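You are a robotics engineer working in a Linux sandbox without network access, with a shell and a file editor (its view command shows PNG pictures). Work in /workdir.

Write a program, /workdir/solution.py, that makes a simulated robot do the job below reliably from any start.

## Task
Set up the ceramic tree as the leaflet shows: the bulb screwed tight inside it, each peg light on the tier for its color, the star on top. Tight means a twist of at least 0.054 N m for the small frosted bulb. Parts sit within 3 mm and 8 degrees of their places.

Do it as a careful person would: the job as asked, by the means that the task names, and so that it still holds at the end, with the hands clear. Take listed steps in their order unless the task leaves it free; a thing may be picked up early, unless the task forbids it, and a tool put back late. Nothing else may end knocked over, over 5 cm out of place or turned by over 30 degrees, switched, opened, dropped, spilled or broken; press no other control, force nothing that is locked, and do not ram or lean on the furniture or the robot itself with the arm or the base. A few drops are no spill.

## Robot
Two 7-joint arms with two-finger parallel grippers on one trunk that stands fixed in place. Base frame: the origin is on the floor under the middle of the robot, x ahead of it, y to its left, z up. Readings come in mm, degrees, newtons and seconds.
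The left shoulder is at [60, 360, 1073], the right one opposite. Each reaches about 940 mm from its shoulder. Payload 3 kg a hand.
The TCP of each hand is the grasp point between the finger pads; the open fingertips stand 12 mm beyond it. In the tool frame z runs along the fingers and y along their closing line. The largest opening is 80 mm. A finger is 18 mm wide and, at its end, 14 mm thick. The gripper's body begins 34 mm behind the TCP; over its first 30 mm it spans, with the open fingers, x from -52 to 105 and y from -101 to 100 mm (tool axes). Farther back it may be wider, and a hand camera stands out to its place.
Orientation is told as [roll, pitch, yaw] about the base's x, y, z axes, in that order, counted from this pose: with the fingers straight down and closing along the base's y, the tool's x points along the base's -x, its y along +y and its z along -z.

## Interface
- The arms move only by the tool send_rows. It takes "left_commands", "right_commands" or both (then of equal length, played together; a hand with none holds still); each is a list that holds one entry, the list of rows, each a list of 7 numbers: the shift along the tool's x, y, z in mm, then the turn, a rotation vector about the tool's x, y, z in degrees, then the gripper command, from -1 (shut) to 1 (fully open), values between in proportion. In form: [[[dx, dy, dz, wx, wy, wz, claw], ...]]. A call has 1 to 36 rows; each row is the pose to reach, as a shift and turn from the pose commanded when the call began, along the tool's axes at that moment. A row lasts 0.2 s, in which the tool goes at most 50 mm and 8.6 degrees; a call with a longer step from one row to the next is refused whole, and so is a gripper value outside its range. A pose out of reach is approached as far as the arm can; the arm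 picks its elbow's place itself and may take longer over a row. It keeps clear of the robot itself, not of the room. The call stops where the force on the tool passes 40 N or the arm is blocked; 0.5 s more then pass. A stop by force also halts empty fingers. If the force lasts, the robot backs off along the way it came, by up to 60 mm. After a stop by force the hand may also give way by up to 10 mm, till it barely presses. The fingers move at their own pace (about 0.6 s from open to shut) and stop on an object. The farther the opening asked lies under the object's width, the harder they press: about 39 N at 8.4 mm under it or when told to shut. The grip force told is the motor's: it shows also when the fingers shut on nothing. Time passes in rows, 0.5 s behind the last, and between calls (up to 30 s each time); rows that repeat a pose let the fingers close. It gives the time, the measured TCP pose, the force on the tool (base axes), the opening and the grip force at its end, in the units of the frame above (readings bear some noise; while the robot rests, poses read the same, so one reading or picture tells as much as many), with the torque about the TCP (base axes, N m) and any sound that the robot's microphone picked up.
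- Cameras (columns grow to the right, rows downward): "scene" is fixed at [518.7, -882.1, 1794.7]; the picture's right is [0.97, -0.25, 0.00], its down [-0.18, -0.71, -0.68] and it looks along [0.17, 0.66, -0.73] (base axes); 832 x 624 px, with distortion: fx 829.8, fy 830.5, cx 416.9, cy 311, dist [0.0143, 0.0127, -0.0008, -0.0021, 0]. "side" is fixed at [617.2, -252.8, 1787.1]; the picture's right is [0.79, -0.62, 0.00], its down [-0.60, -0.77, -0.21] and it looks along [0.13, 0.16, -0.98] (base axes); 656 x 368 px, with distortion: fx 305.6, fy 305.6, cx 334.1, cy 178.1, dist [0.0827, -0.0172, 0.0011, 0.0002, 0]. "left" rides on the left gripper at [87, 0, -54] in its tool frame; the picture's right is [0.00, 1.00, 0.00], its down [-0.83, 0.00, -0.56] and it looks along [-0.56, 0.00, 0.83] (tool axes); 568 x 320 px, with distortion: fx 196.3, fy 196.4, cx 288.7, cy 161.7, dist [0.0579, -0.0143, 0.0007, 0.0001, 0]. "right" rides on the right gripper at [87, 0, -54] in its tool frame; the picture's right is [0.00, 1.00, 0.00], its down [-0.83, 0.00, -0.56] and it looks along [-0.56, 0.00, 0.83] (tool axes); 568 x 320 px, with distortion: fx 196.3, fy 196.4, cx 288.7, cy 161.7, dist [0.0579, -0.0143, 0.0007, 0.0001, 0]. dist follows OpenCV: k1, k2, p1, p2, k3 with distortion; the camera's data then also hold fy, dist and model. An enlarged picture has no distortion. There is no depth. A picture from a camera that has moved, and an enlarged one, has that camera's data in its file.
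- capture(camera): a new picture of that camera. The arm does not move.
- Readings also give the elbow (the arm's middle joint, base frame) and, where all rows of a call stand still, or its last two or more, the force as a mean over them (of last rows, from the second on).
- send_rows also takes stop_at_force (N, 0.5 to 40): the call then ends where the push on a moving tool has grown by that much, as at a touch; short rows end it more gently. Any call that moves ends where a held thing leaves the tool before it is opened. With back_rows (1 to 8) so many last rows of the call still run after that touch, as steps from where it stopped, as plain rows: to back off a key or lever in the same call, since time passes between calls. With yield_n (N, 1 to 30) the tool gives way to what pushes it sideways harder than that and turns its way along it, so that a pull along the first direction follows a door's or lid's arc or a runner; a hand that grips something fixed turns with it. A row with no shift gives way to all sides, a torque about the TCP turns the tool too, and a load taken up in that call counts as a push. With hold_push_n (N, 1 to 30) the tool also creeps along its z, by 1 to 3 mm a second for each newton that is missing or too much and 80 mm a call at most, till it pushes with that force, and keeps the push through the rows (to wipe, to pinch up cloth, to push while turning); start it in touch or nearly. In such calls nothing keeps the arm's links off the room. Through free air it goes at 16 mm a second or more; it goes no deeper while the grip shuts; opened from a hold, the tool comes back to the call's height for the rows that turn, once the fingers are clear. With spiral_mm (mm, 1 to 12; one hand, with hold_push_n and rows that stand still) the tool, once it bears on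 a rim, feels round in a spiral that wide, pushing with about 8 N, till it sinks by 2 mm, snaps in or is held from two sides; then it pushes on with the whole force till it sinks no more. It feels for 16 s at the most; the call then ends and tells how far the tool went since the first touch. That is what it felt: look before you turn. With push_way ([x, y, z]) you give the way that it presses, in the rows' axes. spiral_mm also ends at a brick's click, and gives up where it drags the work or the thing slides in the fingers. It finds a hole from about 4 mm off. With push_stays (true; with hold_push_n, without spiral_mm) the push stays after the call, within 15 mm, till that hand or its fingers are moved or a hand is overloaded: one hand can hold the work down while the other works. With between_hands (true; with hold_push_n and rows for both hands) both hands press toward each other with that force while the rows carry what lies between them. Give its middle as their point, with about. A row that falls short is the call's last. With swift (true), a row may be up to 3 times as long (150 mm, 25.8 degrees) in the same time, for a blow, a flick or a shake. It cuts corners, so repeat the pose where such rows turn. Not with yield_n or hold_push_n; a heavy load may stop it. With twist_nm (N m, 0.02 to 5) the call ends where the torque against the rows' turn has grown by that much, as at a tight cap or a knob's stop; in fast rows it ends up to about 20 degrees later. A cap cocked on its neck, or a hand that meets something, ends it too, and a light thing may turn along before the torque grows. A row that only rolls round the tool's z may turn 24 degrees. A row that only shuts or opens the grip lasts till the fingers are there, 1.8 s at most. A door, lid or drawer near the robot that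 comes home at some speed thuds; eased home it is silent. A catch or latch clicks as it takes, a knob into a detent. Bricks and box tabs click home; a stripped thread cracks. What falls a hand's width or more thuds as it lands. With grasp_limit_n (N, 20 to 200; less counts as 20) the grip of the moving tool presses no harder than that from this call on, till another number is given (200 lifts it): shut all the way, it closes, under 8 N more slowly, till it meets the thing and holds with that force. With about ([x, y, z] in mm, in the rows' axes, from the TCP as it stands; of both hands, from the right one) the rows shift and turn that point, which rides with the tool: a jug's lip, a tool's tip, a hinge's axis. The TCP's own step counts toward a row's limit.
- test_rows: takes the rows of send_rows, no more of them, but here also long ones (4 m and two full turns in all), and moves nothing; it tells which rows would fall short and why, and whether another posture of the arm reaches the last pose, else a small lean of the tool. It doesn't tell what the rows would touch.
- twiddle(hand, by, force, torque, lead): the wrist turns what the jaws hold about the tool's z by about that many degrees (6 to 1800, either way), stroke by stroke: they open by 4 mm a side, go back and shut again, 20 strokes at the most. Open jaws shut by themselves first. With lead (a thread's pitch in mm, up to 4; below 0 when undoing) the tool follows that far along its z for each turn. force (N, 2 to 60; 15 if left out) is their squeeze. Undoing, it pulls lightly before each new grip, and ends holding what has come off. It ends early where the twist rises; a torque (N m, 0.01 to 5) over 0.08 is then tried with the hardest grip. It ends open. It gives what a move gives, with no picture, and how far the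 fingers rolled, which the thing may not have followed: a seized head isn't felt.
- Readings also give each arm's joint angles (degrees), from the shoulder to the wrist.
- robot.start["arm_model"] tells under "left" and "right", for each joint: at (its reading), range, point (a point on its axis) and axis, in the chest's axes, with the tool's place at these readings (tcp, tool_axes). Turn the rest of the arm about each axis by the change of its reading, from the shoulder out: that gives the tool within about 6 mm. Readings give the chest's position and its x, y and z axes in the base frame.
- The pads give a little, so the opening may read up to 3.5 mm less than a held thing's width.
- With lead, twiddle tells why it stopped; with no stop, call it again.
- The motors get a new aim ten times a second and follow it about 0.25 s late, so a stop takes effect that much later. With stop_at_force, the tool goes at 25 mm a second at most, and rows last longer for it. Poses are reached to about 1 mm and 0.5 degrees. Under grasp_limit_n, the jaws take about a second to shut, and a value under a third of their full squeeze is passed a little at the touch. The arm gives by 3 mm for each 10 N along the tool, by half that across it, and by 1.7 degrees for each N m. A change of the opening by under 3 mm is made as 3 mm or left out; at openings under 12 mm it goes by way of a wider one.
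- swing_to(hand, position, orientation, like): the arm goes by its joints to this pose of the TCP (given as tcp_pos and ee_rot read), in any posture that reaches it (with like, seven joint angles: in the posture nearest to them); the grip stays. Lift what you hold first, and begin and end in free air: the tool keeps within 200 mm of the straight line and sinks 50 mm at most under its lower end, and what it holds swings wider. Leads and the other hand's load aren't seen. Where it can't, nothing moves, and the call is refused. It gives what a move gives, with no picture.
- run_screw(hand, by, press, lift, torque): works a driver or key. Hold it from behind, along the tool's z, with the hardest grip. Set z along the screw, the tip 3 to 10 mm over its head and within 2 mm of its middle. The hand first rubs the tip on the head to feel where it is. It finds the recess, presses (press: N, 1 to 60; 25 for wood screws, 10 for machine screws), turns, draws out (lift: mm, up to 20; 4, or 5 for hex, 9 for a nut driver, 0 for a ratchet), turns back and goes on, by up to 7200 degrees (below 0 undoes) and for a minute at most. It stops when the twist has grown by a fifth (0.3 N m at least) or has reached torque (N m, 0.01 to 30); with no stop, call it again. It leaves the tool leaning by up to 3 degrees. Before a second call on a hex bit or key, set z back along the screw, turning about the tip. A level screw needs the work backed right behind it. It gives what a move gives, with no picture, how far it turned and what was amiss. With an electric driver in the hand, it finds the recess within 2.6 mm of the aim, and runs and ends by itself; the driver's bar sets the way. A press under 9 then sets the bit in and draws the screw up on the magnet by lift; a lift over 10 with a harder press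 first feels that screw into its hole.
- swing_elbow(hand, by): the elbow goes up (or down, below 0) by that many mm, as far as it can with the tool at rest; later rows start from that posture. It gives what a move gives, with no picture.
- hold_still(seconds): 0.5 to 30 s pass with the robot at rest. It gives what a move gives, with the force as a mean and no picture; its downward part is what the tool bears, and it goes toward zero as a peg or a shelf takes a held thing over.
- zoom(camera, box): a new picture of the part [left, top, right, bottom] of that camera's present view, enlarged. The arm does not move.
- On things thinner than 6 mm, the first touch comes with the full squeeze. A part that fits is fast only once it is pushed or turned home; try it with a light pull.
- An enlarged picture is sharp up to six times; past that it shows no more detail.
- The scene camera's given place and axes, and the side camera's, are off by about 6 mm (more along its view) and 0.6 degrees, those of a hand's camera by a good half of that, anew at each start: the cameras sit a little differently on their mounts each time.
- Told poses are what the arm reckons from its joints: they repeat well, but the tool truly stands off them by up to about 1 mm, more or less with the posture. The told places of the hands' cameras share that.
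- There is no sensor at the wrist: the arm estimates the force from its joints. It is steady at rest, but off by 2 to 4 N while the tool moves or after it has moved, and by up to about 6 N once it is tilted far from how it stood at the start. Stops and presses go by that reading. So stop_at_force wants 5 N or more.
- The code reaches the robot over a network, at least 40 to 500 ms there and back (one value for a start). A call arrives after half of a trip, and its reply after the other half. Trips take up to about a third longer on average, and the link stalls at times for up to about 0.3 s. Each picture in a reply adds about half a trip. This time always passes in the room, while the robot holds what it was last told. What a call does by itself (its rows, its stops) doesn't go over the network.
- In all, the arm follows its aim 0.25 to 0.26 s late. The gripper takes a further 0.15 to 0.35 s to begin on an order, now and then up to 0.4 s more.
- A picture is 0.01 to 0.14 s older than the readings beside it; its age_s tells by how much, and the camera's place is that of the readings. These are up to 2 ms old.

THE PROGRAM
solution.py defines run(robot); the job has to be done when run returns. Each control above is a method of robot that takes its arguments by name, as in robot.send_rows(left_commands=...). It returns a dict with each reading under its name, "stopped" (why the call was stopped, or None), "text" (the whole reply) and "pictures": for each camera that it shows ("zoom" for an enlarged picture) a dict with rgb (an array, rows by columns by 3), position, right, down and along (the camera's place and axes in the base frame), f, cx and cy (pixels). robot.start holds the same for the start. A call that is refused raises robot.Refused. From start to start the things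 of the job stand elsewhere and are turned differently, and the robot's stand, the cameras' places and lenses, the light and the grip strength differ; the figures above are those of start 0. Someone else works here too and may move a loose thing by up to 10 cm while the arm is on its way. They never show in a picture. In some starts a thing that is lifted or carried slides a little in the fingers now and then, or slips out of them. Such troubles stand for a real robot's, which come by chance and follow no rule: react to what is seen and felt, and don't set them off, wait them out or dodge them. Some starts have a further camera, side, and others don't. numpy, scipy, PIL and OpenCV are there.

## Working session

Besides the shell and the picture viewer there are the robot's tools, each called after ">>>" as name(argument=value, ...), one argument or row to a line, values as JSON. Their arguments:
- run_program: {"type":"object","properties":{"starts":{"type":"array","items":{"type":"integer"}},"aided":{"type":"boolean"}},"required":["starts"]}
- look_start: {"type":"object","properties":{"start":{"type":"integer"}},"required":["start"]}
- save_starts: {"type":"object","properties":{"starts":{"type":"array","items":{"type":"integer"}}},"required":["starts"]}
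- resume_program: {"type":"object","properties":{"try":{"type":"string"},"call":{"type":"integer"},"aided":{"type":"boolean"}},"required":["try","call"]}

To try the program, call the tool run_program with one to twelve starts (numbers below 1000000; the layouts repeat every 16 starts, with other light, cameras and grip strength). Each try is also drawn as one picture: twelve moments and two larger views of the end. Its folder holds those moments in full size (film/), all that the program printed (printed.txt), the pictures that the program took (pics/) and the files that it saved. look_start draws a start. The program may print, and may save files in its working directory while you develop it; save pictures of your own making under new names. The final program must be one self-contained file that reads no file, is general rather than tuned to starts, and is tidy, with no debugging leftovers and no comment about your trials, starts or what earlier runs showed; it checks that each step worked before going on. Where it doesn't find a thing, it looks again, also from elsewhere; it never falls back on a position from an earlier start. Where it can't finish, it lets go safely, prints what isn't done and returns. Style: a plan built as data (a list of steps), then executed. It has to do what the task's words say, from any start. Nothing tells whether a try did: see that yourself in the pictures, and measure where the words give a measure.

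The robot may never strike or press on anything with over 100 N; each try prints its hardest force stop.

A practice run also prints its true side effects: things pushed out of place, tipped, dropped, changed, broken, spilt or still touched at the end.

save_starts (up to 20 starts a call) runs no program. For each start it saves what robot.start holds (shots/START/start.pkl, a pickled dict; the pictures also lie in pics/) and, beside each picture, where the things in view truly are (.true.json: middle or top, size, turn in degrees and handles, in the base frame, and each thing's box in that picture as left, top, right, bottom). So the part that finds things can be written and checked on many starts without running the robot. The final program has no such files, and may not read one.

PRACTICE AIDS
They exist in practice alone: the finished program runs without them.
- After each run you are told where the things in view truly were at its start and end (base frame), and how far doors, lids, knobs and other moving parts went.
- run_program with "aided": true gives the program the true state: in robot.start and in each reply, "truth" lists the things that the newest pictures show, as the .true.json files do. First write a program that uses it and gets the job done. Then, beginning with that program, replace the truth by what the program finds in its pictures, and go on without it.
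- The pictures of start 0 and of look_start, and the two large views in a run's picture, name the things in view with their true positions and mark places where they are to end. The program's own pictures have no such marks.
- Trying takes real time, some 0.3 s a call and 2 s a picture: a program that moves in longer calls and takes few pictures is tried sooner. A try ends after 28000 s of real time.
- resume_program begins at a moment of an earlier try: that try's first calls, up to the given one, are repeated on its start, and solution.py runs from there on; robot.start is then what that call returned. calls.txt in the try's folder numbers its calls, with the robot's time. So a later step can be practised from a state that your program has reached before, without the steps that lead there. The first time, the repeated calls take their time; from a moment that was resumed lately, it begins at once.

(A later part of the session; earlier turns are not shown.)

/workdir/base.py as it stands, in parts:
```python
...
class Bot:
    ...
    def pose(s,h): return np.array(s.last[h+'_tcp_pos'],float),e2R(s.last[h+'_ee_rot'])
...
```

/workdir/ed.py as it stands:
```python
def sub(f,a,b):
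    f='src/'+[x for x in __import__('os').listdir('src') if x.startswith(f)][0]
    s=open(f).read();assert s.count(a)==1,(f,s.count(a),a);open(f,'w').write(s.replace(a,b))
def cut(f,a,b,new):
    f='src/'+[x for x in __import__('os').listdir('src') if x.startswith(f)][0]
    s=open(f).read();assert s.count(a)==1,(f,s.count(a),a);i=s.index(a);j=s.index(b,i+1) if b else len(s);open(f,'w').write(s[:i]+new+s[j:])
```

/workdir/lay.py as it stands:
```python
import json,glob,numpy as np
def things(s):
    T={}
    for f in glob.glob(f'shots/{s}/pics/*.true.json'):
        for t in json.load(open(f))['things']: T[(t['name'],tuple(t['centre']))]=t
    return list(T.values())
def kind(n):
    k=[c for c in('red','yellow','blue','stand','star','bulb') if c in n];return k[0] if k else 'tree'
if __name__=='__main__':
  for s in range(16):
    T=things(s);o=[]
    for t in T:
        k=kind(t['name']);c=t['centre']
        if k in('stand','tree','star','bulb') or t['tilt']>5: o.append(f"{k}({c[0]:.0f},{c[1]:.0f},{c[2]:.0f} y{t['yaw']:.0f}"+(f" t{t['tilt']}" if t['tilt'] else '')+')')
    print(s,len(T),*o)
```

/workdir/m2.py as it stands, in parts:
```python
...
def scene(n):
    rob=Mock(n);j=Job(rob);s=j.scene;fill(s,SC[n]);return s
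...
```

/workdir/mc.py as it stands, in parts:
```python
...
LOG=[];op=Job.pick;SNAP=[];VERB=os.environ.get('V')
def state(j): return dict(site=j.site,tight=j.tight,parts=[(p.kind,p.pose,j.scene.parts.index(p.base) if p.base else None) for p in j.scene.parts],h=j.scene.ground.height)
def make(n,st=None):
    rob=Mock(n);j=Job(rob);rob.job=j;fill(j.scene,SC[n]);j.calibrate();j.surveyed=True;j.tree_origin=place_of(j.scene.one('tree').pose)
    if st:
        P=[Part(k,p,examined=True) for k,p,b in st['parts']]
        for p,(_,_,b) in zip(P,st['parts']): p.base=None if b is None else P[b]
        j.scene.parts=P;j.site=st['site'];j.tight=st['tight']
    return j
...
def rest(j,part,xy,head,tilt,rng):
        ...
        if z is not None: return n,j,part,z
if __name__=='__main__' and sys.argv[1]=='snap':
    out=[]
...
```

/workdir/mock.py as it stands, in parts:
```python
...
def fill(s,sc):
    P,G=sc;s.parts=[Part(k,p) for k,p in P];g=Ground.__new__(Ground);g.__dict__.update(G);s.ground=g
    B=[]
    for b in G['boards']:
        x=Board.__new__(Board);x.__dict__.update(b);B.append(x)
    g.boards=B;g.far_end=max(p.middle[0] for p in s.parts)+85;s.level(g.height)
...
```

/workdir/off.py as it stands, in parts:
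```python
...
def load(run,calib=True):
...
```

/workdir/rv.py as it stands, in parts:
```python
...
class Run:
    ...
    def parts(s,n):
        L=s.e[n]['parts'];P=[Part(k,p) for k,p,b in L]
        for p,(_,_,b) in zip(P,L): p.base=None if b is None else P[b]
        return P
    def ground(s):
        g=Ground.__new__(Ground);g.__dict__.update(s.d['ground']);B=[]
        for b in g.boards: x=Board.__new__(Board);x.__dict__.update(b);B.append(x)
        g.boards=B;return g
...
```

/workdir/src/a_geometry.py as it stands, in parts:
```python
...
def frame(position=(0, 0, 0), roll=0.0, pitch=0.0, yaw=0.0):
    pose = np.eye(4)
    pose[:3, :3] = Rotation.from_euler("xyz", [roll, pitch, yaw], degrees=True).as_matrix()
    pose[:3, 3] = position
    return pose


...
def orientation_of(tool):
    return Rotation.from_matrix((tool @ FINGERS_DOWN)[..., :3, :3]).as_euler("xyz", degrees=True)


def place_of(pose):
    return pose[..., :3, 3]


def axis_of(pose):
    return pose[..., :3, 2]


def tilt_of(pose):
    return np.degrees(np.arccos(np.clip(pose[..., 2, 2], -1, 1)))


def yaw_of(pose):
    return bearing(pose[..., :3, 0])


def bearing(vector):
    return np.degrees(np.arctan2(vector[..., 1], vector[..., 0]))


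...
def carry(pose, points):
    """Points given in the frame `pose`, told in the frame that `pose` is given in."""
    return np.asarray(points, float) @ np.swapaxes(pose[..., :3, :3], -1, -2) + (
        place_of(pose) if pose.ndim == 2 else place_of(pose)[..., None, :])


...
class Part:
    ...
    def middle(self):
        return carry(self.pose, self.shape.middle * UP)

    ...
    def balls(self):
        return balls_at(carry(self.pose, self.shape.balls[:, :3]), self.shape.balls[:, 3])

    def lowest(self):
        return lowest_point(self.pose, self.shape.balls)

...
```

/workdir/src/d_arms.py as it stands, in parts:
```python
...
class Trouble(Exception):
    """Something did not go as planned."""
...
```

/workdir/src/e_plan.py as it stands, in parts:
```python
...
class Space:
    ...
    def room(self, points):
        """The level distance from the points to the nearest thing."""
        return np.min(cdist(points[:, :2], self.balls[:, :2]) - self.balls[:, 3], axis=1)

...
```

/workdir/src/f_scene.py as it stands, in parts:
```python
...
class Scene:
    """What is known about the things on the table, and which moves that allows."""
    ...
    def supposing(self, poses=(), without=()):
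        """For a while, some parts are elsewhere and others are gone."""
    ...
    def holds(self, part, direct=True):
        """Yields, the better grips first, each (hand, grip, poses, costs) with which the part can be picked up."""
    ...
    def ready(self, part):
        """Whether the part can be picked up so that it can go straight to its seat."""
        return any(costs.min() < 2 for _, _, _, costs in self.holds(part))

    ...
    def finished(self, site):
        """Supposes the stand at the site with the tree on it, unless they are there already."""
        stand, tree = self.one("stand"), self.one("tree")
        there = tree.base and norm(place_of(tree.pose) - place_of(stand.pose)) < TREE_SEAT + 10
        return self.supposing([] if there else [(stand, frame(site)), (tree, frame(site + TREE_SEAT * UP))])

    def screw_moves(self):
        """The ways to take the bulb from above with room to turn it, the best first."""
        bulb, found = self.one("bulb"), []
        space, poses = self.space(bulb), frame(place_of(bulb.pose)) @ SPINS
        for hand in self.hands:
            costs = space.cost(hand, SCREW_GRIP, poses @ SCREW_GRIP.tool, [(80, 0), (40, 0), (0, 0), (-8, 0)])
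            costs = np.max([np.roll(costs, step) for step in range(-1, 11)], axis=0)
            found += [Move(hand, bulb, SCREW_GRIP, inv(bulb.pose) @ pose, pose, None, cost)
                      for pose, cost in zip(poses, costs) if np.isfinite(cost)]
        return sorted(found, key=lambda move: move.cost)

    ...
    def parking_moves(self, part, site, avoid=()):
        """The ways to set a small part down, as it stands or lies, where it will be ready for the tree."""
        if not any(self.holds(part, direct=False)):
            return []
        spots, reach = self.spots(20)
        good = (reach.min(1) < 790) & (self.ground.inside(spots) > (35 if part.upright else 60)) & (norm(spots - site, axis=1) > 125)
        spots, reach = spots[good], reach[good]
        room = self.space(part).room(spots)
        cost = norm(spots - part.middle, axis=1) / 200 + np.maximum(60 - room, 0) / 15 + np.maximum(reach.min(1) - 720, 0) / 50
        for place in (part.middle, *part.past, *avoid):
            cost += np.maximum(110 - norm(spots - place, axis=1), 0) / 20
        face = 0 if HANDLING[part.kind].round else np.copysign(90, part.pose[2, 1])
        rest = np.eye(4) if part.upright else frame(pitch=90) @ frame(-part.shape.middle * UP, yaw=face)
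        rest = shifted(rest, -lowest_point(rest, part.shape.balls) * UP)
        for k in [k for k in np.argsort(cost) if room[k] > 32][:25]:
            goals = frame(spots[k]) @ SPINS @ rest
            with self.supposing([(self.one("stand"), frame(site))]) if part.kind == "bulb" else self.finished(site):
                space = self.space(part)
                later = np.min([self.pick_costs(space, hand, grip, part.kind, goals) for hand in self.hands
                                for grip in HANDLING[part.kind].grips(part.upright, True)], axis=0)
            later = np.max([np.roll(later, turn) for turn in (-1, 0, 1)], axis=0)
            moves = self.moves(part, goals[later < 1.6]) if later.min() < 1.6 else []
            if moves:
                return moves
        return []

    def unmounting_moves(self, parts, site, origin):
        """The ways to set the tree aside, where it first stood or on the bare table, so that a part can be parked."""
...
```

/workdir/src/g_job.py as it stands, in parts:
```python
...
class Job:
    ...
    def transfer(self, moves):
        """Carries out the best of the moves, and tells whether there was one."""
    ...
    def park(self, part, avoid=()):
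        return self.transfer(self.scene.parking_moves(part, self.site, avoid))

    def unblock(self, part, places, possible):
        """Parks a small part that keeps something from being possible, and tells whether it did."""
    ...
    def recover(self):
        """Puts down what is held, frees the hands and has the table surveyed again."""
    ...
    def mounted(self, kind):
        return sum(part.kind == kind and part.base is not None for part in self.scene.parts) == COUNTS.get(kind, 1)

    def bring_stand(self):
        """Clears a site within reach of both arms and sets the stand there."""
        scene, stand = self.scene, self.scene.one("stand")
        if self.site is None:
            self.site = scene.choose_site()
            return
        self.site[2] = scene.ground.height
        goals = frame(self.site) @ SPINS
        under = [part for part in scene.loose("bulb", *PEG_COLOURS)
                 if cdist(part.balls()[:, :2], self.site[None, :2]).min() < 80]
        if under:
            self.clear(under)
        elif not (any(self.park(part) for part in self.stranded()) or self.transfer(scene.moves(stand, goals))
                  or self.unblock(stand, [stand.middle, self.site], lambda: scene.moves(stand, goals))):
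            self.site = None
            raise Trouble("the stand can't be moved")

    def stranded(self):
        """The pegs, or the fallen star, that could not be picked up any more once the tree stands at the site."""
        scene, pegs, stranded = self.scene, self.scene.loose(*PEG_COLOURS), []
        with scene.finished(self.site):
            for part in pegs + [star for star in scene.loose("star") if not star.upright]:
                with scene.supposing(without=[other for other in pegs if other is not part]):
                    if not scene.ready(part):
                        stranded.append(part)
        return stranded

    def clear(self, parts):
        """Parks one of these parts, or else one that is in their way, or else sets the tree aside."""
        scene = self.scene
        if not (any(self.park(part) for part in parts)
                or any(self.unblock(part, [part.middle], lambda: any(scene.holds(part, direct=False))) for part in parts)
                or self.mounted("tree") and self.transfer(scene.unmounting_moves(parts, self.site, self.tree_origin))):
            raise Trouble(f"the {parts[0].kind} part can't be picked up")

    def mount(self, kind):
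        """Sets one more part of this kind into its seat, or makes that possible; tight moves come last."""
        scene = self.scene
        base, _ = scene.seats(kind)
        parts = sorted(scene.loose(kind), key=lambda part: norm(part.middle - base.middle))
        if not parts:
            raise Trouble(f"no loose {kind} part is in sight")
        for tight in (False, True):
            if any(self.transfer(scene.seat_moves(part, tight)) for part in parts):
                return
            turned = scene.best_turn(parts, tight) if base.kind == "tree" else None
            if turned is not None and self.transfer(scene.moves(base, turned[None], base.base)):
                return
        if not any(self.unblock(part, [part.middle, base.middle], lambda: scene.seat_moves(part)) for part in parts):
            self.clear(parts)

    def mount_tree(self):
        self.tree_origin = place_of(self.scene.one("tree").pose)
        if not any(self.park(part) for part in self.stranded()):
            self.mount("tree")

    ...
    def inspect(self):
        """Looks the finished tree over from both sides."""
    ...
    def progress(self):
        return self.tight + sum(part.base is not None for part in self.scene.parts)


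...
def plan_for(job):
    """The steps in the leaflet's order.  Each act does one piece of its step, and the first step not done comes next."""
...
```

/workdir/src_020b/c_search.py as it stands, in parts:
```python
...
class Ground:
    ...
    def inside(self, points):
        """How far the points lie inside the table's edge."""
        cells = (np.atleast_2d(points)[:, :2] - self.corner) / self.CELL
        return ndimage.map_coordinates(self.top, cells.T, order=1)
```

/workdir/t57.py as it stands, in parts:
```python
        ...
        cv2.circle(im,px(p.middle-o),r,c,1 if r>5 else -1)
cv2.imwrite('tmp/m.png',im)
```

```bash
cd /workdir && cat > t58.py <<'E'
exec(open('mock.py').read().split("if __name__")[0])
SC=pickle.load(open('tmp/scenes.pkl','rb'))
class S: pass
for n in range(16):
    s=Scene([]);fill(s,SC[n]);g=s.ground
    pegs=[p for p in s.parts if p.kind in PEG_COLOURS and p.lowest()<g.height+5]
    M=np.array([p.middle[:2] for p in pegs]);D=cdist(M,M)+np.eye(len(M))*999
    def bd(m):
        out=[]
        for b in g.boards:
            l=carry(inv(b.pose),[*m,0])[:2];out.append(norm(np.maximum(abs(l)-b.half,0)))
        return min(out)
    st=s.one('stand');tr=s.one('tree');bu=s.one('bulb')
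    print(n,len(pegs),'pp %.0f'%D.min(),'pstand %.0f'%norm(M-place_of(st.pose)[:2],axis=1).min(),'ptree %.0f'%norm(M-place_of(tr.pose)[:2],axis=1).min(),'pboard %.0f'%min(bd(m) for m in M),'pbulb %.0f'%norm(M-bu.middle[:2],axis=1).min(),'bulb',bu.middle.round(),'board %.0f'%bd(bu.middle[:2]),'stand %.0f tree %.0f'%(norm((bu.middle-st.middle)[:2]),norm((bu.middle-tr.middle)[:2])),'star',s.one('star').middle.round(),[ (place_of(b.pose)[:2].round(),round(float(yaw_of(b.pose)))) for b in g.boards],'stand',st.middle[:2].round())
E
OMP_NUM_THREADS=1 python3 t58.py
```

```text
0 8 pp 48 pstand 86 ptree 298 pboard 28 pbulb 383 bulb [643. 360. 771.] board 0 stand 408 tree 171 star [623. 221. 800.] [(array([741., 255.]), 175), (array([ 741., -205.]), 177)] stand [852.  10.]
1 8 pp 30 pstand 170 ptree 196 pboard 11 pbulb 358 bulb [611. 348. 764.] board 17 stand 445 tree 220 star [601. 177. 799.] [(array([716., 216.]), 178), (array([ 751., -219.]), 180)] stand [823. -43.]
2 8 pp 71 pstand 126 ptree 223 pboard 7 pbulb 73 bulb [575. 184. 761.] board 27 stand 330 tree 200 star [628. 237. 798.] [(array([736., 294.]), 6), (array([ 771., -169.]), 1)] stand [874.  47.]
3 8 pp 48 pstand 131 ptree 200 pboard 3 pbulb 129 bulb [620. 198. 762.] board 16 stand 258 tree 187 star [619. 281. 799.] [(array([730., 325.]), 180), (array([ 748., -119.]), 0)] stand [847.  75.]
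4 8 pp 29 pstand 127 ptree 277 pboard 19 pbulb 308 bulb [563. 319. 761.] board 17 stand 449 tree 216 star [598. 182. 800.] [(array([715., 215.]), 174), (array([ 749., -220.]), 180)] stand [858. -19.]
5 8 pp 33 pstand 160 ptree 269 pboard 17 pbulb 170 bulb [766. 237. 763.] board 21 stand 132 tree 125 star [669. 318. 800.] [(array([780., 370.]), 4), (array([ 748., -121.]), 0)] stand [821. 117.]
6 6 pp 101 pstand 136 ptree 156 pboard 10 pbulb 250 bulb [569. 318. 761.] board 23 stand 410 tree 222 star [629. 189. 799.] [(array([740., 239.]), 3), (array([ 750., -220.]), 180)] stand [846.  16.]
7 8 pp 41 pstand 216 ptree 265 pboard 16 pbulb 90 bulb [708.  68. 761.] board 104 stand 156 tree 303 star [628. 320. 799.] [(array([747., 346.]), 171), (array([ 747., -120.]), 180)] stand [862.  96.]
8 8 pp 50 pstand 131 ptree 226 pboard 5 pbulb 104 bulb [646. 126. 769.] board 0 stand 246 tree 156 star [624. 181. 800.] [(array([743., 214.]), 174), (array([ 755., -214.]), 180)] stand [857.  -1.]
9 8 pp 13 pstand 125 ptree 184 pboard 17 pbulb 373 bulb [688. 346. 760.] board 61 stand 469 tree 205 star [664. 132. 798.] [(array([783., 163.]), 173), (array([ 751., -321.]), 180)] stand [868. -87.]
10 8 pp 36 pstand 140 ptree 292 pboard 34 pbulb 220 bulb [586. 360. 760.] board 19 stand 374 tree 174 star [681. 259. 798.] [(array([770., 343.]), 22), (array([ 739., -115.]), 178)] stand [843.  88.]
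11 8 pp 37 pstand 128 ptree 309 pboard 12 pbulb 118 bulb [700.  99. 762.] board 75 stand 163 tree 206 star [628. 233. 799.] [(array([736., 288.]), 5), (array([ 749., -169.]), 0)] stand [858.  58.]
12 8 pp 39 pstand 161 ptree 207 pboard 18 pbulb 331 bulb [591. 420. 761.] board 37 stand 440 tree 205 star [618. 295. 800.] [(array([740., 299.]), 160), (array([ 748., -171.]), 180)] stand [828.  49.]
13 8 pp 44 pstand 141 ptree 196 pboard 37 pbulb 61 bulb [702. 176. 761.] board 32 stand 191 tree 145 star [608. 278. 799.] [(array([723., 317.]), 177), (array([ 757., -154.]), 5)] stand [856.  63.]
14 8 pp 42 pstand 105 ptree 189 pboard 26 pbulb 53 bulb [593. 101. 761.] board 57 stand 273 tree 247 star [599. 223. 799.] [(array([713., 266.]), 179), (array([ 750., -171.]), 0)] stand [855.  27.]
15 8 pp 25 pstand 128 ptree 207 pboard 17 pbulb 158 bulb [566. 232. 762.] board 18 stand 369 tree 200 star [621. 192. 799.] [(array([729., 249.]), 6), (array([ 749., -219.]), 180)] stand [863.  14.]
```

```bash
cd /workdir && cat > syn.py <<'E'
"""synthetic layouts: syn.py FIRST COUNT | syn.py s1,s2 0"""
exec(open('mc.py').read().split("if __name__=='__main__' and")[0])
def layout(seed):
    rng=np.random.default_rng(seed);n=int(rng.integers(16));j=make(n);s=j.scene;g=s.ground
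    small=lambda p:p.kind in PEG_COLOURS and not(p.upright and p.lowest()>g.height+5)
    loose=[p for p in s.parts if small(p)]+[s.one('bulb')]
    tb,pb=sorted(g.boards,key=lambda b:-b.pose[1,3])
    dy=round((pb.pose[1,3]+220)/50)*50
    for b,riders,j_xy,j_t in ((tb,[s.one('tree'),s.one('star')],14,9),(pb,[p for p in s.parts if p.kind in PEG_COLOURS and not small(p)],5,3)):
        c=place_of(b.pose).copy();M=frame(c+[*rng.normal(size=2)*j_xy,0],yaw=rng.normal()*j_t)@frame(-c)
        b.pose=M@b.pose
        for p in riders: p.pose=M@p.pose
    s.one('tree').pose=s.one('tree').pose@frame(yaw=rng.uniform(0,360))
    def bd(m): return min(norm(np.maximum(abs(carry(inv(b.pose),[*m,0])[:2])-b.half,0)) for b in g.boards)
    st=s.one('stand')
    for _ in range(999):
        at=np.array([rng.uniform(815,880),dy+rng.uniform(-50,25)])
        if bd(at)>70: st.pose=frame([*at,g.height],yaw=rng.uniform(0,360));break
    placed=[]
    for p in loose: p.pose=frame([0,0,0])
    for p in loose[::-1]:
        for _ in range(9999):
            if p.kind=='bulb':
                at=np.array([rng.uniform(560,780),dy+rng.uniform(-60,440)]);onb=rng.random()<0.15
                if norm(at-st.middle[:2])<115 or norm(at-s.one('tree').middle[:2])<120 or norm(at-s.one('star').middle[:2])<55 or (bd(at)<16 and not(onb and bd(at)==0)): continue
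            else:
                at=np.array([rng.uniform(552,895),dy+rng.uniform(-370,100)])
                if bd(at)<8 or norm(at-st.middle[:2])<90 or norm(at-s.one('tree').middle[:2])<150 or any(norm(at-q.middle[:2])<(50 if q.kind=='bulb' else 25) for q in placed): continue
            if g.inside(np.r_[at,0])[0]<8: continue
            if p.kind=='bulb' or rng.random()<0.06:
                if rest(j,p,at,rng.uniform(0,360),93,rng) is None: continue
            else: p.pose=frame([*at,g.height])
            placed.append(p);break
    g.far_end=max(p.middle[0] for p in s.parts)+85;j.tree_origin=place_of(s.one('tree').pose)
    return n,j
def go2(j,most=150):
    plan=plan_for(j);tr=0;prog=0;pat=PATIENCE
    while pat>0:
        step=next((s for s in plan if not s.done()),None)
        if step is None: return True
        try: step.act();pat-=1
        except Trouble as t:
            LOG.append('!'+str(t).replace(' ','_'));tr+=1;j.recover();pat-=5
            if tr>2: return False
        if j.progress()>prog: prog,pat=j.progress(),PATIENCE
    return False
if __name__=='__main__':
    seeds=list(map(int,sys.argv[1].split(','))) if sys.argv[2]=='0' else range(int(sys.argv[1]),int(sys.argv[1])+int(sys.argv[2]))
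    for seed in seeds:
        n,j=layout(seed);LOG.clear();t=time.time()
        if VERB: print([(p.kind,p.middle.round(),round(float(tilt_of(p.pose))),round(float(bearing(axis_of(p.pose))))) for p in j.scene.parts],[(place_of(b.pose),yaw_of(b.pose)) for b in j.scene.ground.boards])
        ok=go2(j);worst=max([float(x.replace('>','~').split('~')[1]) for x in LOG if x[0]!='!']+[0])
        print(seed,'OK  ' if ok else 'FAIL','L%d'%n,'%.0fs'%(time.time()-t),'n',len(LOG),'parks',sum('~' in x for x in LOG),'worst %.1f'%worst,*([x for x in LOG if x[0]=='!'] if ok else LOG[-7:]),flush=True)
E
export OMP_NUM_THREADS=1; (python3 syn.py 0 30 > tmp/syn_a.txt 2>&1 &) ; timeout 560 python3 syn.py 100 30 > tmp/syn_b.txt 2>&1; cat tmp/syn_a.txt tmp/syn_b.txt
```

```text
0 OK   L13 9s n 20 parks 3 worst 3.2
1 OK   L7 9s n 22 parks 4 worst 2.4
2 OK   L13 11s n 22 parks 5 worst 3.4
3 OK   L12 11s n 23 parks 4 worst 3.3
4 OK   L11 9s n 20 parks 2 worst 4.8
5 OK   L10 12s n 22 parks 4 worst 6.8
6 OK   L7 10s n 22 parks 4 worst 3.1
7 OK   L15 9s n 21 parks 3 worst 3.9
8 OK   L11 7s n 21 parks 3 worst 2.4
9 OK   L6 10s n 20 parks 4 worst 3.6
10 OK   L12 11s n 23 parks 5 worst 2.5
11 OK   L2 9s n 22 parks 4 worst 3.3
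12 OK   L9 10s n 21 parks 4 worst 4.8
13 OK   L14 8s n 20 parks 3 worst 3.1
14 OK   L2 9s n 21 parks 3 worst 3.3
15 OK   L14 9s n 24 parks 7 worst 3.2
16 OK   L8 8s n 20 parks 2 worst 2.3
17 OK   L11 9s n 22 parks 4 worst 3.8
18 OK   L14 9s n 22 parks 3 worst 3.6
19 OK   L9 15s n 24 parks 5 worst 3.4
20 OK   L14 8s n 21 parks 3 worst 3.0
21 OK   L4 8s n 21 parks 3 worst 3.4
22 OK   L12 9s n 20 parks 3 worst 5.4
100 OK   L12 9s n 20 parks 3 worst 2.7
101 OK   L4 9s n 21 parks 3 worst 2.7
102 OK   L7 8s n 19 parks 2 worst 2.4
103 OK   L8 8s n 22 parks 4 worst 3.1
104 OK   L11 9s n 23 parks 5 worst 3.5
105 OK   L4 9s n 21 parks 3 worst 2.9
106 OK   L8 11s n 23 parks 6 worst 3.4
107 OK   L1 8s n 20 parks 2 worst 2.4
108 OK   L0 8s n 21 parks 3 worst 2.9
109 OK   L8 8s n 20 parks 3 worst 3.1
110 OK   L9 9s n 21 parks 3 worst 3.2
111 OK   L7 10s n 19 parks 4 worst 3.9
112 OK   L3 9s n 21 parks 4 worst 3.2
113 OK   L4 9s n 20 parks 2 worst 3.1
114 OK   L2 8s n 23 parks 5 worst 3.6
115 OK   L10 10s n 23 parks 4 worst 4.6
116 OK   L3 7s n 20 parks 2 worst 3.4
117 OK   L2 8s n 21 parks 3 worst 2.9
118 OK   L6 9s n 20 parks 3 worst 3.1
119 OK   L6 12s n 23 parks 5 worst 3.8
120 OK   L5 7s n 20 parks 2 worst 2.7
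121 OK   L4 9s n 24 parks 6 worst 2.8
122 OK   L13 7s n 21 parks 3 worst 2.2
123 OK   L0 10s n 23 parks 5 worst 3.3
124 OK   L14 7s n 18 parks 2 worst 3.1
125 OK   L7 8s n 22 parks 4 worst 3.6
126 OK   L4 8s n 22 parks 5 worst 5.1
127 FAIL L8 100s n 12 parks 2 worst 2.3 Lred>0.5 Rred>2.0 Ltree>1.5 Rred>0.7 !the_red_part_can't_be_picked_up !the_red_part_can't_be_picked_up !the_red_part_can't_be_picked_up
128 OK   L11 9s n 21 parks 4 worst 5.0
129 OK   L8 8s n 21 parks 3 worst 3.2
```

```bash
cd /workdir && export OMP_NUM_THREADS=1; (python3 syn.py 200 45 > tmp/syn_c.txt 2>&1 &) ; cat tmp/syn_a.txt | tail -7; V=1 timeout 500 python3 syn.py 127 0
```

```text
16 OK   L8 8s n 20 parks 2 worst 2.3
17 OK   L11 9s n 22 parks 4 worst 3.8
18 OK   L14 9s n 22 parks 3 worst 3.6
19 OK   L9 15s n 24 parks 5 worst 3.4
20 OK   L14 8s n 21 parks 3 worst 3.0
21 OK   L4 8s n 21 parks 3 worst 3.4
22 OK   L12 9s n 20 parks 3 worst 5.4
[('stand', array([875., -37., 790.]), 0, 0), ('tree', array([751., 215., 838.]), 0, 0), ('star', array([596., 197., 800.]), 0, 0), ('bulb', array([753., -15., 760.]), 98, -67), ('red', array([ 876., -229.,  768.]), 0, 0), ('red', array([589., -72., 768.]), 0, 0), ('red', array([ 773., -107.,  755.]), 93, 145), ('red', array([622.,  30., 768.]), 0, 0), ('red', array([ 721., -208.,  779.]), 0, 0), ('yellow', array([ 723., -257.,  779.]), 0, 0), ('yellow', array([ 885., -159.,  768.]), 0, 0), ('yellow', array([ 598., -110.,  768.]), 0, 0), ('yellow', array([ 771., -204.,  779.]), 0, 0), ('blue', array([ 735., -109.,  768.]), 0, 0), ('blue', array([ 774., -254.,  779.]), 0, 0), ('blue', array([607.,  80., 768.]), 0, 0)] [(array([716.9, 220.8,   0. ]), np.float64(169.87294923730258)), (array([ 746.1, -206.4,    0. ]), np.float64(-176.6224678853661))]
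    Rbulb~2.3 [752.7 -15.4 763.4] [  0.    0.  112.9] -> [ 760.  -359.5  763. ] [ 0.  8. 90.]
    Rstan~1.0 [874.6 -36.6 798.8] [  0.  -38.   11.6] -> [740.   10.  798.8] [  0. -38.  60.]
    Rbulb>2.0 [ 760.  -360.   764.6] [  0.  50. -90.] -> [741.3   5.2 821.6] [ -0. -40. 105.]
    Ltree>0.5 [751.1 215.  955.4] [  0.   0. -47.] -> [740.   10.  979.6] [  0.   0. -60.]
    Rred>0.5 [615.9  26.6 775.3] [  0. -26.  30.] -> [689.3 -58.4 836.7] [ -0. -26.  47.]
    Lred>0.5 [582.7 -69.  775.3] [  0. -26. -30.] -> [659.   36.3 836.7] [  0. -26. -18.]
    Rred>2.0 [ 720.9 -214.6  786.3] [  0.  -20.   93.4] -> [788.6 -59.8 836.7] [  0. -20. 112.]
    Ltree>1.5 [740.   10.  979.6] [   0.    0. -150.] -> [740.   10.  979.6] [ 0.  0. -0.]
    Rred>0.7 [ 871.4 -233.8  775.3] [ -0. -26.  45.] -> [697.4 -63.8 836.7] [  0. -26.  60.]
127 FAIL L8 150s n 12 parks 2 worst 2.3 Lred>0.5 Rred>2.0 Ltree>1.5 Rred>0.7 !the_red_part_can't_be_picked_up !the_red_part_can't_be_picked_up !the_red_part_can't_be_picked_up
```

```bash
cd /workdir && ps aux | grep syn.py | head; tail -8 tmp/syn_a.txt; grep -c OK tmp/syn_c.txt; grep -v "OK  " tmp/syn_c.txt
```

```text
agent     8615  0.0  0.0   4320  2668 ?        S    14:21   0:00 grep syn.py
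15 OK   L14 9s n 24 parks 7 worst 3.2
16 OK   L8 8s n 20 parks 2 worst 2.3
17 OK   L11 9s n 22 parks 4 worst 3.8
18 OK   L14 9s n 22 parks 3 worst 3.6
19 OK   L9 15s n 24 parks 5 worst 3.4
20 OK   L14 8s n 21 parks 3 worst 3.0
21 OK   L4 8s n 21 parks 3 worst 3.4
22 OK   L12 9s n 20 parks 3 worst 5.4
5
203 FAIL L5 43s n 22 parks 3 worst 4.4 Ryell>1.0 Rblue>0.6 Ltree>0.4 Rblue>1.2 !the_blue_part_can't_be_picked_up !the_blue_part_can't_be_picked_up !the_blue_part_can't_be_picked_up
```

```bash
cd /workdir && kill 8465; cat > syp.py <<'E'
"""plot the state of a synthetic layout at its first trouble: syp.py s1,s2,.."""
exec(open('syn.py').read().split("if __name__=='__main__':\n    seeds")[0])
def draw(s,site=None,label=''):
    im=np.full((480,900,3),255,np.uint8);P=lambda p:(int(450-p[1]),int(1000-p[0]))
    col=dict(red=(0,0,220),yellow=(0,190,220),blue=(220,80,0),bulb=(140,140,140),star=(0,140,255),stand=(190,190,190),tree=(60,160,60))
    for b in s.ground.balls()[1:]: cv2.circle(im,P(b),int(b[3]),(150,200,230) if b[2]+b[3]<s.ground.height+15 else (90,150,200),-1)
    for p in sorted(s.parts,key=lambda p:(p.kind not in BIG_PARTS,p.middle[2])):
        for b in p.balls(): cv2.circle(im,P(b),int(round(b[3])),col[p.kind],-1)
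    if site is not None: cv2.circle(im,P(site),66,(0,0,0),1)
    cv2.line(im,(0,460),(900,460),(0,0,0));cv2.putText(im,label,(5,20),0,0.6,(0,0,0),1);return im
if __name__=='__main__':
  ims=[]
  for seed in map(int,sys.argv[1].split(',')):
    n,j=layout(seed);LOG.clear();a=draw(j.scene,None,f'{seed} start');plan=plan_for(j);t0=time.time()
    for _ in range(60):
        step=next((s for s in plan if not s.done()),None)
        if step is None: break
        try: step.act()
        except Trouble as t: LOG.append('!'+str(t));break
        if time.time()-t0>70: LOG.append('!slow');break
    print(seed,'%.0fs'%(time.time()-t0),*LOG,flush=True);pickle.dump((n,state(j),j.scene.ground,j.tree_origin),open(f'tmp/syn_{seed}.pkl','wb'))
    ims.append(np.hstack([a,draw(j.scene,j.site,LOG[-1])]))
  cv2.imwrite('tmp/m.png',cv2.resize(np.vstack(ims),None,fx=.8,fy=.8,interpolation=cv2.INTER_AREA))
E
OMP_NUM_THREADS=1 timeout 560 python3 syp.py 23,127,203; grep -c OK tmp/syn_c.txt; grep -v "OK  " tmp/syn_c.txt
```

```text
23 74s Rblue~2.8 Rstan~0.9 Rbulb~2.0 Rbulb>1.4 Ltree>0.0 Rred>0.7 Rred>1.2 Rred>0.8 Ltree~0.0 Ltree>0.0 Ltree~0.0 Ltree>0.0 Ltree~0.0 Ltree>0.0 Ltree~0.0 Ltree>0.0 Ltree~0.0 Ltree>0.0 Ltree~0.0 !slow
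127 36s Rbulb~2.3 Rstan~1.0 Rbulb>2.0 Ltree>0.5 Rred>0.5 Lred>0.5 Rred>2.0 Ltree>1.5 Rred>0.7 !the red part can't be picked up
203 15s Rred~0.2 Lstan~0.4 Lbulb~4.4 Lbulb>1.1 Ltree>0.0 Rred>0.4 Rred>0.4 Lred>1.2 Ltree>0.4 Rred>0.3 Rred>0.3 Ryell>1.6 Ryell>3.0 Lyell>2.0 Ltree>0.1 Ryell>1.0 Rblue>0.6 Ltree>0.4 Rblue>1.2 !the blue part can't be picked up
16
203 FAIL L5 43s n 22 parks 3 worst 4.4 Ryell>1.0 Rblue>0.6 Ltree>0.4 Rblue>1.2 !the_blue_part_can't_be_picked_up !the_blue_part_can't_be_picked_up !the_blue_part_can't_be_picked_up
206 FAIL L8 84s n 6 parks 3 worst 0.9 Lyell~0.5 Lblue~0.0 Lstan~0.9 !the_bulb_part_can't_be_picked_up !the_bulb_part_can't_be_picked_up !the_bulb_part_can't_be_picked_up
```

View /workdir/tmp/m.png

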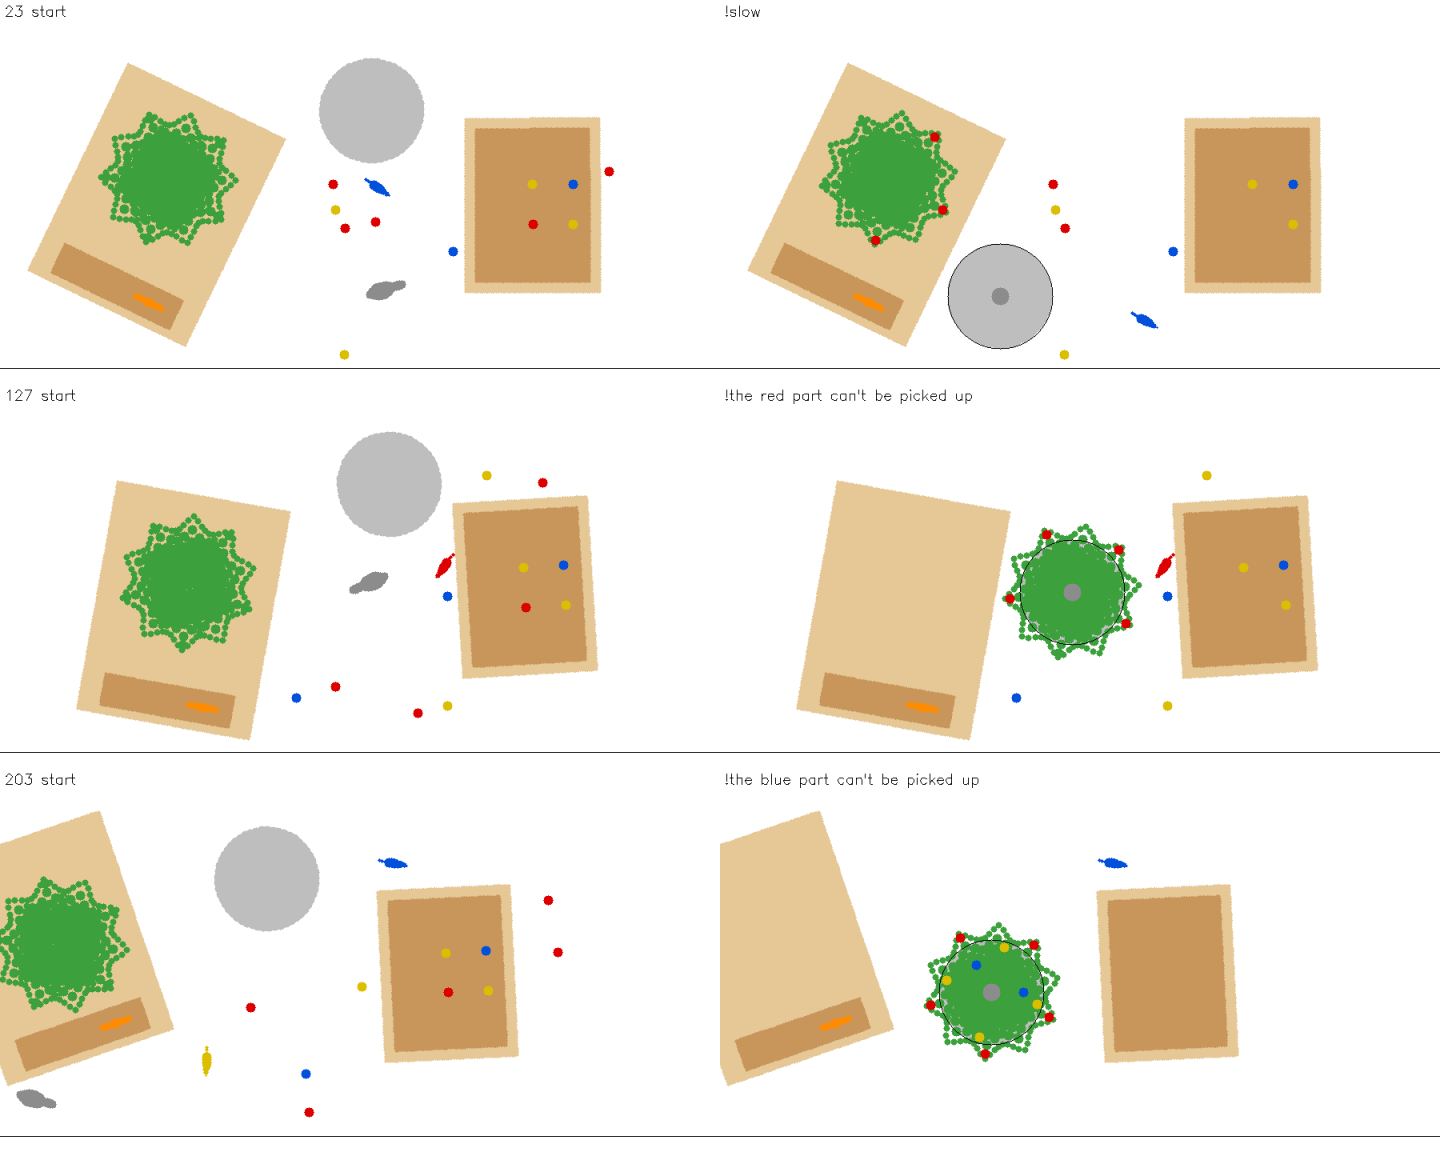

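```bash
cd /workdir && cat > /tmp/x.py <<'E'
from ed import *
cut('g','    def stranded(self):','    def mount(self, kind):','''    def free(self, parts):
        """Parks one of these parts, or else one that is in their way, and tells whether it did."""
        def can_hold(part):
            return lambda: any(self.scene.holds(part, direct=False))

        return any(self.park(part) for part in parts) or any(self.unblock(part, [part.middle], can_hold(part)) for part in parts)

    def clear(self, parts):
        """Gets one of these parts out of a tight place; if there is no other way, the tree is set aside for that."""
        if self.free(parts):
            return
        if not (self.mounted("tree") and self.transfer(self.scene.unmounting_moves(parts, self.site, self.tree_origin))):
            raise Trouble(f"the {parts[0].kind} part can't be picked up")
        self.free(parts)

''')
sub('g','''elif not (any(self.park(part) for part in self.stranded()) or self.transfer''','''elif not (self.free(scene.stranded(self.site)) or self.transfer''')
sub('g','''        if not any(self.park(part) for part in self.stranded()):''','''        if not self.free(self.scene.stranded(self.site)):''')
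sub('f','''    def screw_moves(self):''','''    def at_turn_of(self, part, site):
        """Supposes the stand and the tree where they will be when this small part's turn comes."""
        return self.supposing([(self.one("stand"), frame(site))]) if part.kind == "bulb" else self.finished(site)

    def stranded(self, site):
        """The small parts that could not be picked up any more when their turn comes, whichever others go first."""
        left, gone = [part for part in self.loose(*COUNTS) if part.kind != "star" or not part.upright], []
        while True:
            before = len(gone)
            for part in left:
                with self.at_turn_of(part, site), self.supposing(without=gone):
                    gone += [part] if self.ready(part) else []
            left = [part for part in left if part not in gone]
            if len(gone) == before:
                return left

    def screw_moves(self):''')
sub('f','''            with self.supposing([(self.one("stand"), frame(site))]) if part.kind == "bulb" else self.finished(site):''','''            with self.at_turn_of(part, site):''')
E
PYTHONPATH=. python3 /tmp/x.py; grep -c OK tmp/syn_c.txt; grep -v "OK  " tmp/syn_c.txt; OMP_NUM_THREADS=1 timeout 560 python3 syn.py 23,127,206 0
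```

```text
16
203 FAIL L5 43s n 22 parks 3 worst 4.4 Ryell>1.0 Rblue>0.6 Ltree>0.4 Rblue>1.2 !the_blue_part_can't_be_picked_up !the_blue_part_can't_be_picked_up !the_blue_part_can't_be_picked_up
206 FAIL L8 84s n 6 parks 3 worst 0.9 Lyell~0.5 Lblue~0.0 Lstan~0.9 !the_bulb_part_can't_be_picked_up !the_bulb_part_can't_be_picked_up !the_bulb_part_can't_be_picked_up
23 OK   L0 15s n 23 parks 5 worst 3.4
127 OK   L8 16s n 22 parks 4 worst 5.6
206 FAIL L8 93s n 6 parks 3 worst 0.9 Lyell~0.5 Lblue~0.0 Lstan~0.9 !the_bulb_part_can't_be_picked_up !the_bulb_part_can't_be_picked_up !the_bulb_part_can't_be_picked_up
```

```bash
cd /workdir && ps aux | grep "syn.py" | head -3; tail -3 tmp/syn_c.txt; pkill -f "syn.py 200"; OMP_NUM_THREADS=1 timeout 560 python3 syp.py 206,218
```

```text
agent     8680  0.0  0.0   4320  2688 ?        S    14:27   0:00 grep syn.py
215 OK   L13 8s n 21 parks 3 worst 3.8
216 OK   L15 9s n 22 parks 4 worst 3.1
217 OK   L11 9s n 21 parks 3 worst 3.6
206 53s Lyell~0.5 Lblue~0.0 Lstan~0.9 !the bulb part can't be picked up
218 9s Rred~0.7 Rred~0.0 Lred~0.3 Rstan~0.4 Lred~0.0 Lblue~0.0 Lbulb>1.7 Ltree>1.4 Lred>0.5 Rred>1.1 Rred>0.4 Lred>0.3 Rtree>0.1 Lred>0.3 Lyell>2.3 Ryell>0.3 Ryell>1.2 Rtree>0.2 Ryell>1.2 Rblue>0.6 Rblue>2.1 Lblue>0.5 Rstar>0.2
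```

View /workdir/tmp/m.png

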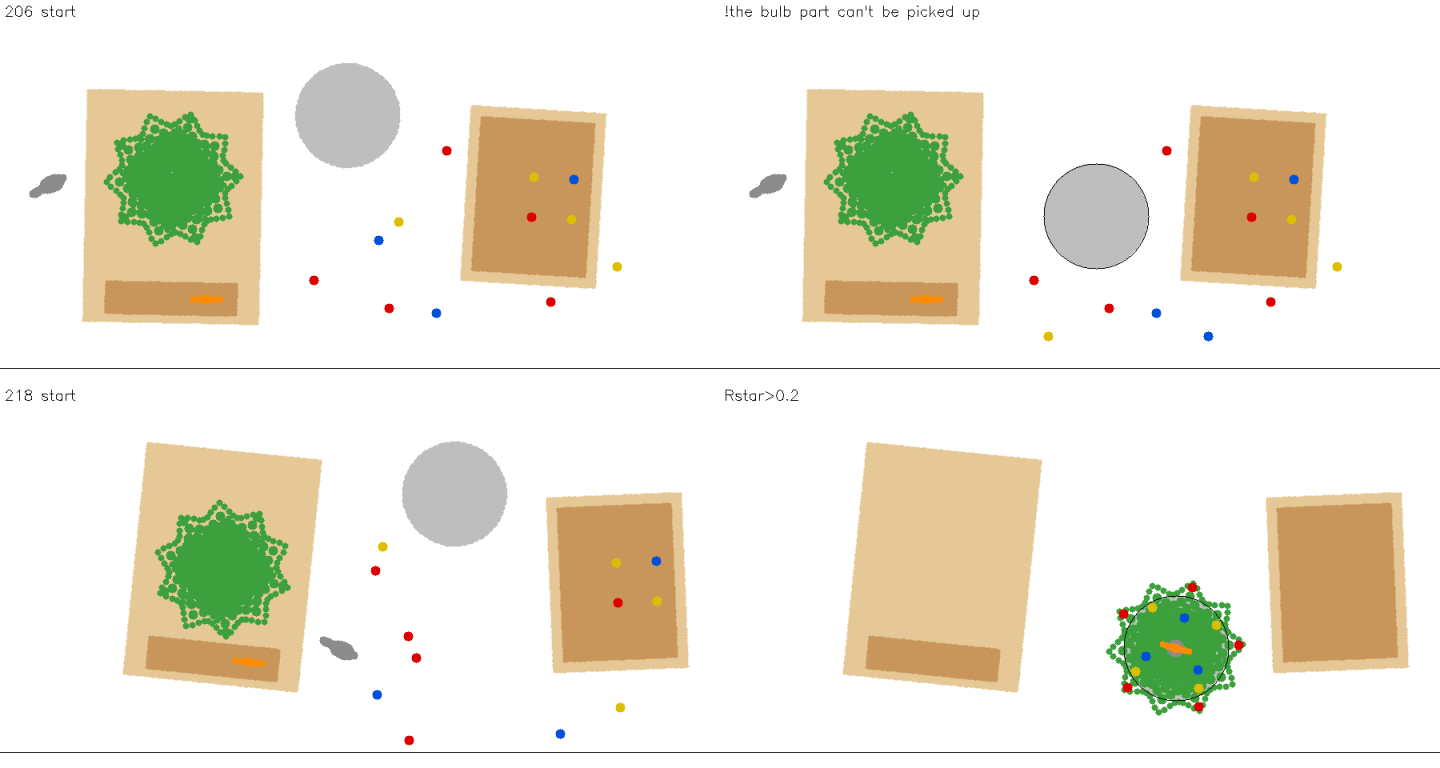

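```bash
cd /workdir && cat > t59.py <<'E'
exec(open('syp.py').read().split("if __name__=='__main__':\n  ims")[0])
n,j=layout(int(sys.argv[1]));s=j.scene;b=s.one('bulb');print(b.middle)
H=list(s.holds(b,False));print(len(H),[(h.name,round(g.handicap,2),g.direct,round(c.min(),1)) for h,g,p,c in H[:12]])
om=Scene.moves
def mv(self,part,goals,base=None):
    r=om(self,part,goals,base);print('moves',place_of(goals[0]),len(goals),len(r),[round(m.cost,1) for m in r[:3]]);return r
Scene.moves=mv
site=np.array([730,-20,s.ground.height]);M=s.parking_moves(b,site)
for m in M[:8]: print(m.hand.name,place_of(m.take),orientation_of(m.take),place_of(m.give),orientation_of(m.give),bool(s.way(m)))
E
OMP_NUM_THREADS=1 timeout 560 python3 t59.py 206
```

```text
[769.5 386.  760. ]
72 [('left', 1.0, False, np.float64(0.4)), ('left', 1.2, False, np.float64(0.4)), ('left', 1.2, False, np.float64(0.4)), ('left', 1.7, False, np.float64(0.4)), ('left', 1.9, False, np.float64(0.4)), ('left', 1.9, False, np.float64(0.4)), ('left', 2.0, False, np.float64(0.4)), ('left', 2.0, False, np.float64(0.4)), ('left', 2.1, False, np.float64(2.4)), ('left', 2.1, False, np.float64(2.2)), ('left', 2.1, False, np.float64(4.0)), ('left', 2.1, False, np.float64(3.8))]
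moves [621.9  -1.9 759.6] 5 33 [np.float64(2.2), np.float64(2.2), np.float64(2.4)]
left [769.5 386.  765.1] [  0.   20.  -61.5] [600.7  20.2 764.7] [   0.   12. -165.] True
left [769.5 386.  763.4] [  0.    0.  -61.5] [600.5  20.1 763. ] [   0.   -8. -165.] True
left [769.5 386.  765.1] [  0.   20.  -61.5] [600.7  20.  764.7] [  0.  12. 180.] True
left [769.5 386.  763.4] [  0.    0.  -61.5] [600.5  20.  763. ] [  0.  -8. 180.] True
left [769.5 386.  765.1] [  0.   20.  -61.5] [600.7  19.8 764.7] [  0.  12. 165.] True
left [769.5 386.  763.4] [  0.    0.  -61.5] [600.5  19.9 763. ] [  0.  -8. 165.] True
left [769.5 386.  765.1] [  0.  -20.  -61.5] [600.7  20.  764.7] [  0. -28. 180.] True
left [769.5 386.  763.4] [  0.    0.  -76.5] [600.5  20.1 763. ] [   0.   -8. -165.] True
```

```bash
cd /workdir && cat > /tmp/x.py <<'E'
from ed import *
sub('f','''        for k in [k for k in np.argsort(cost) if room[k] > 32][:25]:
''','''        order = [k for k in np.argsort(cost) if room[k] > 32]
        for k in order[:15] + order[15:190:5]:
''')
E
PYTHONPATH=. python3 /tmp/x.py; sed -i 's/    plan=plan_for(j);tr=0;prog=0;pat=PATIENCE/    plan=plan_for(j);tr=0;prog=0;pat=PATIENCE;t0=time.time()/; s/            if tr>2: return False/            if tr>1: return False/; s/^        if j.progress()>prog: prog,pat=j.progress(),PATIENCE/        if time.time()-t0>100: LOG.append("!slow");return False\n&/' syn.py; export OMP_NUM_THREADS=1;  (python3 syn.py 219 50 > tmp/syn_c.txt 2>&1 &) ; python3 syn.py 206 0;  timeout 520 python3 syn.py 24 45 > tmp/syn_a.txt;  cat tmp/syn_a.txt tmp/syn_c.txt | grep -c OK; cat tmp/syn_a.txt tmp/syn_c.txt | grep -v "OK  "
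```

```text
206 FAIL L8 86s n 5 parks 3 worst 0.9 Lyell~0.5 Lblue~0.0 Lstan~0.9 !the_bulb_part_can't_be_picked_up !the_bulb_part_can't_be_picked_up
93
28 FAIL L10 5s n 9 parks 1 worst 2.4 Ltree>0.0 Rred>1.9 Lred>0.7 Lred>1.6 Rred>1.0 !the_red_part_can't_be_picked_up !the_red_part_can't_be_picked_up
264 FAIL L1 14s n 2 parks 0 worst 0.0 !there_is_no_room_for_the_stand !there_is_no_room_for_the_stand
```

```bash
cd /workdir && cat > t59.py <<'E'
exec(open('syp.py').read().split("if __name__=='__main__':\n  ims")[0])
seed=int(sys.argv[1]);n,st,g,org=pickle.load(open(f'tmp/syn_{seed}.pkl','rb'));j=make(n,st);j.scene.ground=g;s=j.scene;b=s.one('bulb');print(b.middle,j.site)
H=list(s.holds(b,False));print(len(H),[(h.name,round(g.handicap,2),g.direct,round(c.min(),1)) for h,g,p,c in H[:3]])
om=Scene.moves
def mv(self,part,goals,base=None):
    r=om(self,part,goals,base);print('moves',place_of(goals[0]),len(goals),len(r),[round(m.cost,1) for m in r[:3]]);return r
Scene.moves=mv
oa=Scene.at_turn_of
def at(self,p,site):
    import inspect;f=inspect.currentframe().f_back.f_locals;print(f['spots'][f['k']][:2],end=' ');return oa(self,p,site)
Scene.at_turn_of=at
M=s.parking_moves(b,j.site)
for m in M[:8]: print(m.hand.name,place_of(m.take),orientation_of(m.take),place_of(m.give),orientation_of(m.give),bool(s.way(m)))
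E
export OMP_NUM_THREADS=1; timeout 560 python3 t59.py 206; python3 syp.py 28,264
```

```text
[769.5 386.  760. ] [730.  -20.  748.6]
72 [('left', 1.0, False, np.float64(0.4)), ('left', 1.2, False, np.float64(0.4)), ('left', 1.2, False, np.float64(0.4))]
[600.  80.] [ 600. -340.] moves [ 615.5 -366.8  759.6] 1 0 []
[ 600. -360.] moves [ 600.  -329.   759.6] 2 0 []
[ 760. -380.] moves [ 768.  -409.9  759.6] 2 0 []
[ 740. -380.] moves [ 748.  -409.9  759.6] 3 0 []
[ 780. -380.] moves [ 780.  -411.   759.6] 4 0 []
[ 720. -380.] moves [ 720.  -349.   759.6] 2 0 []
[ 740. -360.] moves [ 740.  -329.   759.6] 2 0 []
[ 720. -360.] moves [ 720.  -329.   759.6] 2 0 []
[ 700. -380.] moves [ 700.  -349.   759.6] 3 0 []
[ 620. -380.] moves [ 620.  -349.   759.6] 4 0 []
[ 600. -380.] moves [ 592.  -409.9  759.6] 4 0 []
[ 760. -360.] moves [ 760.  -329.   759.6] 1 0 []
[ 760. -400.] moves [ 760.  -431.   759.6] 6 0 []
[ 740. -400.] moves [ 740.  -431.   759.6] 6 0 []
[ 720. -400.] moves [ 720.  -431.   759.6] 7 0 []
[ 640. -400.] moves [ 648.  -429.9  759.6] 6 0 []
[ 740. -420.] moves [ 732.  -449.9  759.6] 7 0 []
[ 780. -420.] moves [ 780.  -451.   759.6] 5 0 []
[ 760. -440.] moves [ 760.  -471.   759.6] 6 0 []
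[ 660. -440.] moves [ 629.  -440.   759.6] 15 0 []
[ 760. -460.] moves [ 752.  -489.9  759.6] 6 0 []
[ 680. -460.] moves [ 658.1 -481.9  759.6] 10 0 []
[ 600. -460.] moves [ 569.  -460.   759.6] 14 0 []
[ 800. -420.] moves [ 808.  -449.9  759.6] 5 0 []
[ 820. -380.] moves [ 828.  -409.9  759.6] 5 0 []
[ 620. -340.] [ 820. -440.] moves [ 828.  -469.9  759.6] 5 0 []
[ 820. -460.] moves [ 828.  -489.9  759.6] 5 0 []
[ 840. -360.] moves [ 866.8 -375.5  759.6] 1 0 []
[ 840. -340.] 28 4s Lstan~0.2 Lbulb>2.4 Ltree>0.0 Rred>1.9 Lred>0.7 Lred>1.6 Rred>1.0 !the red part can't be picked up
264 7s !there is no room for the stand
```

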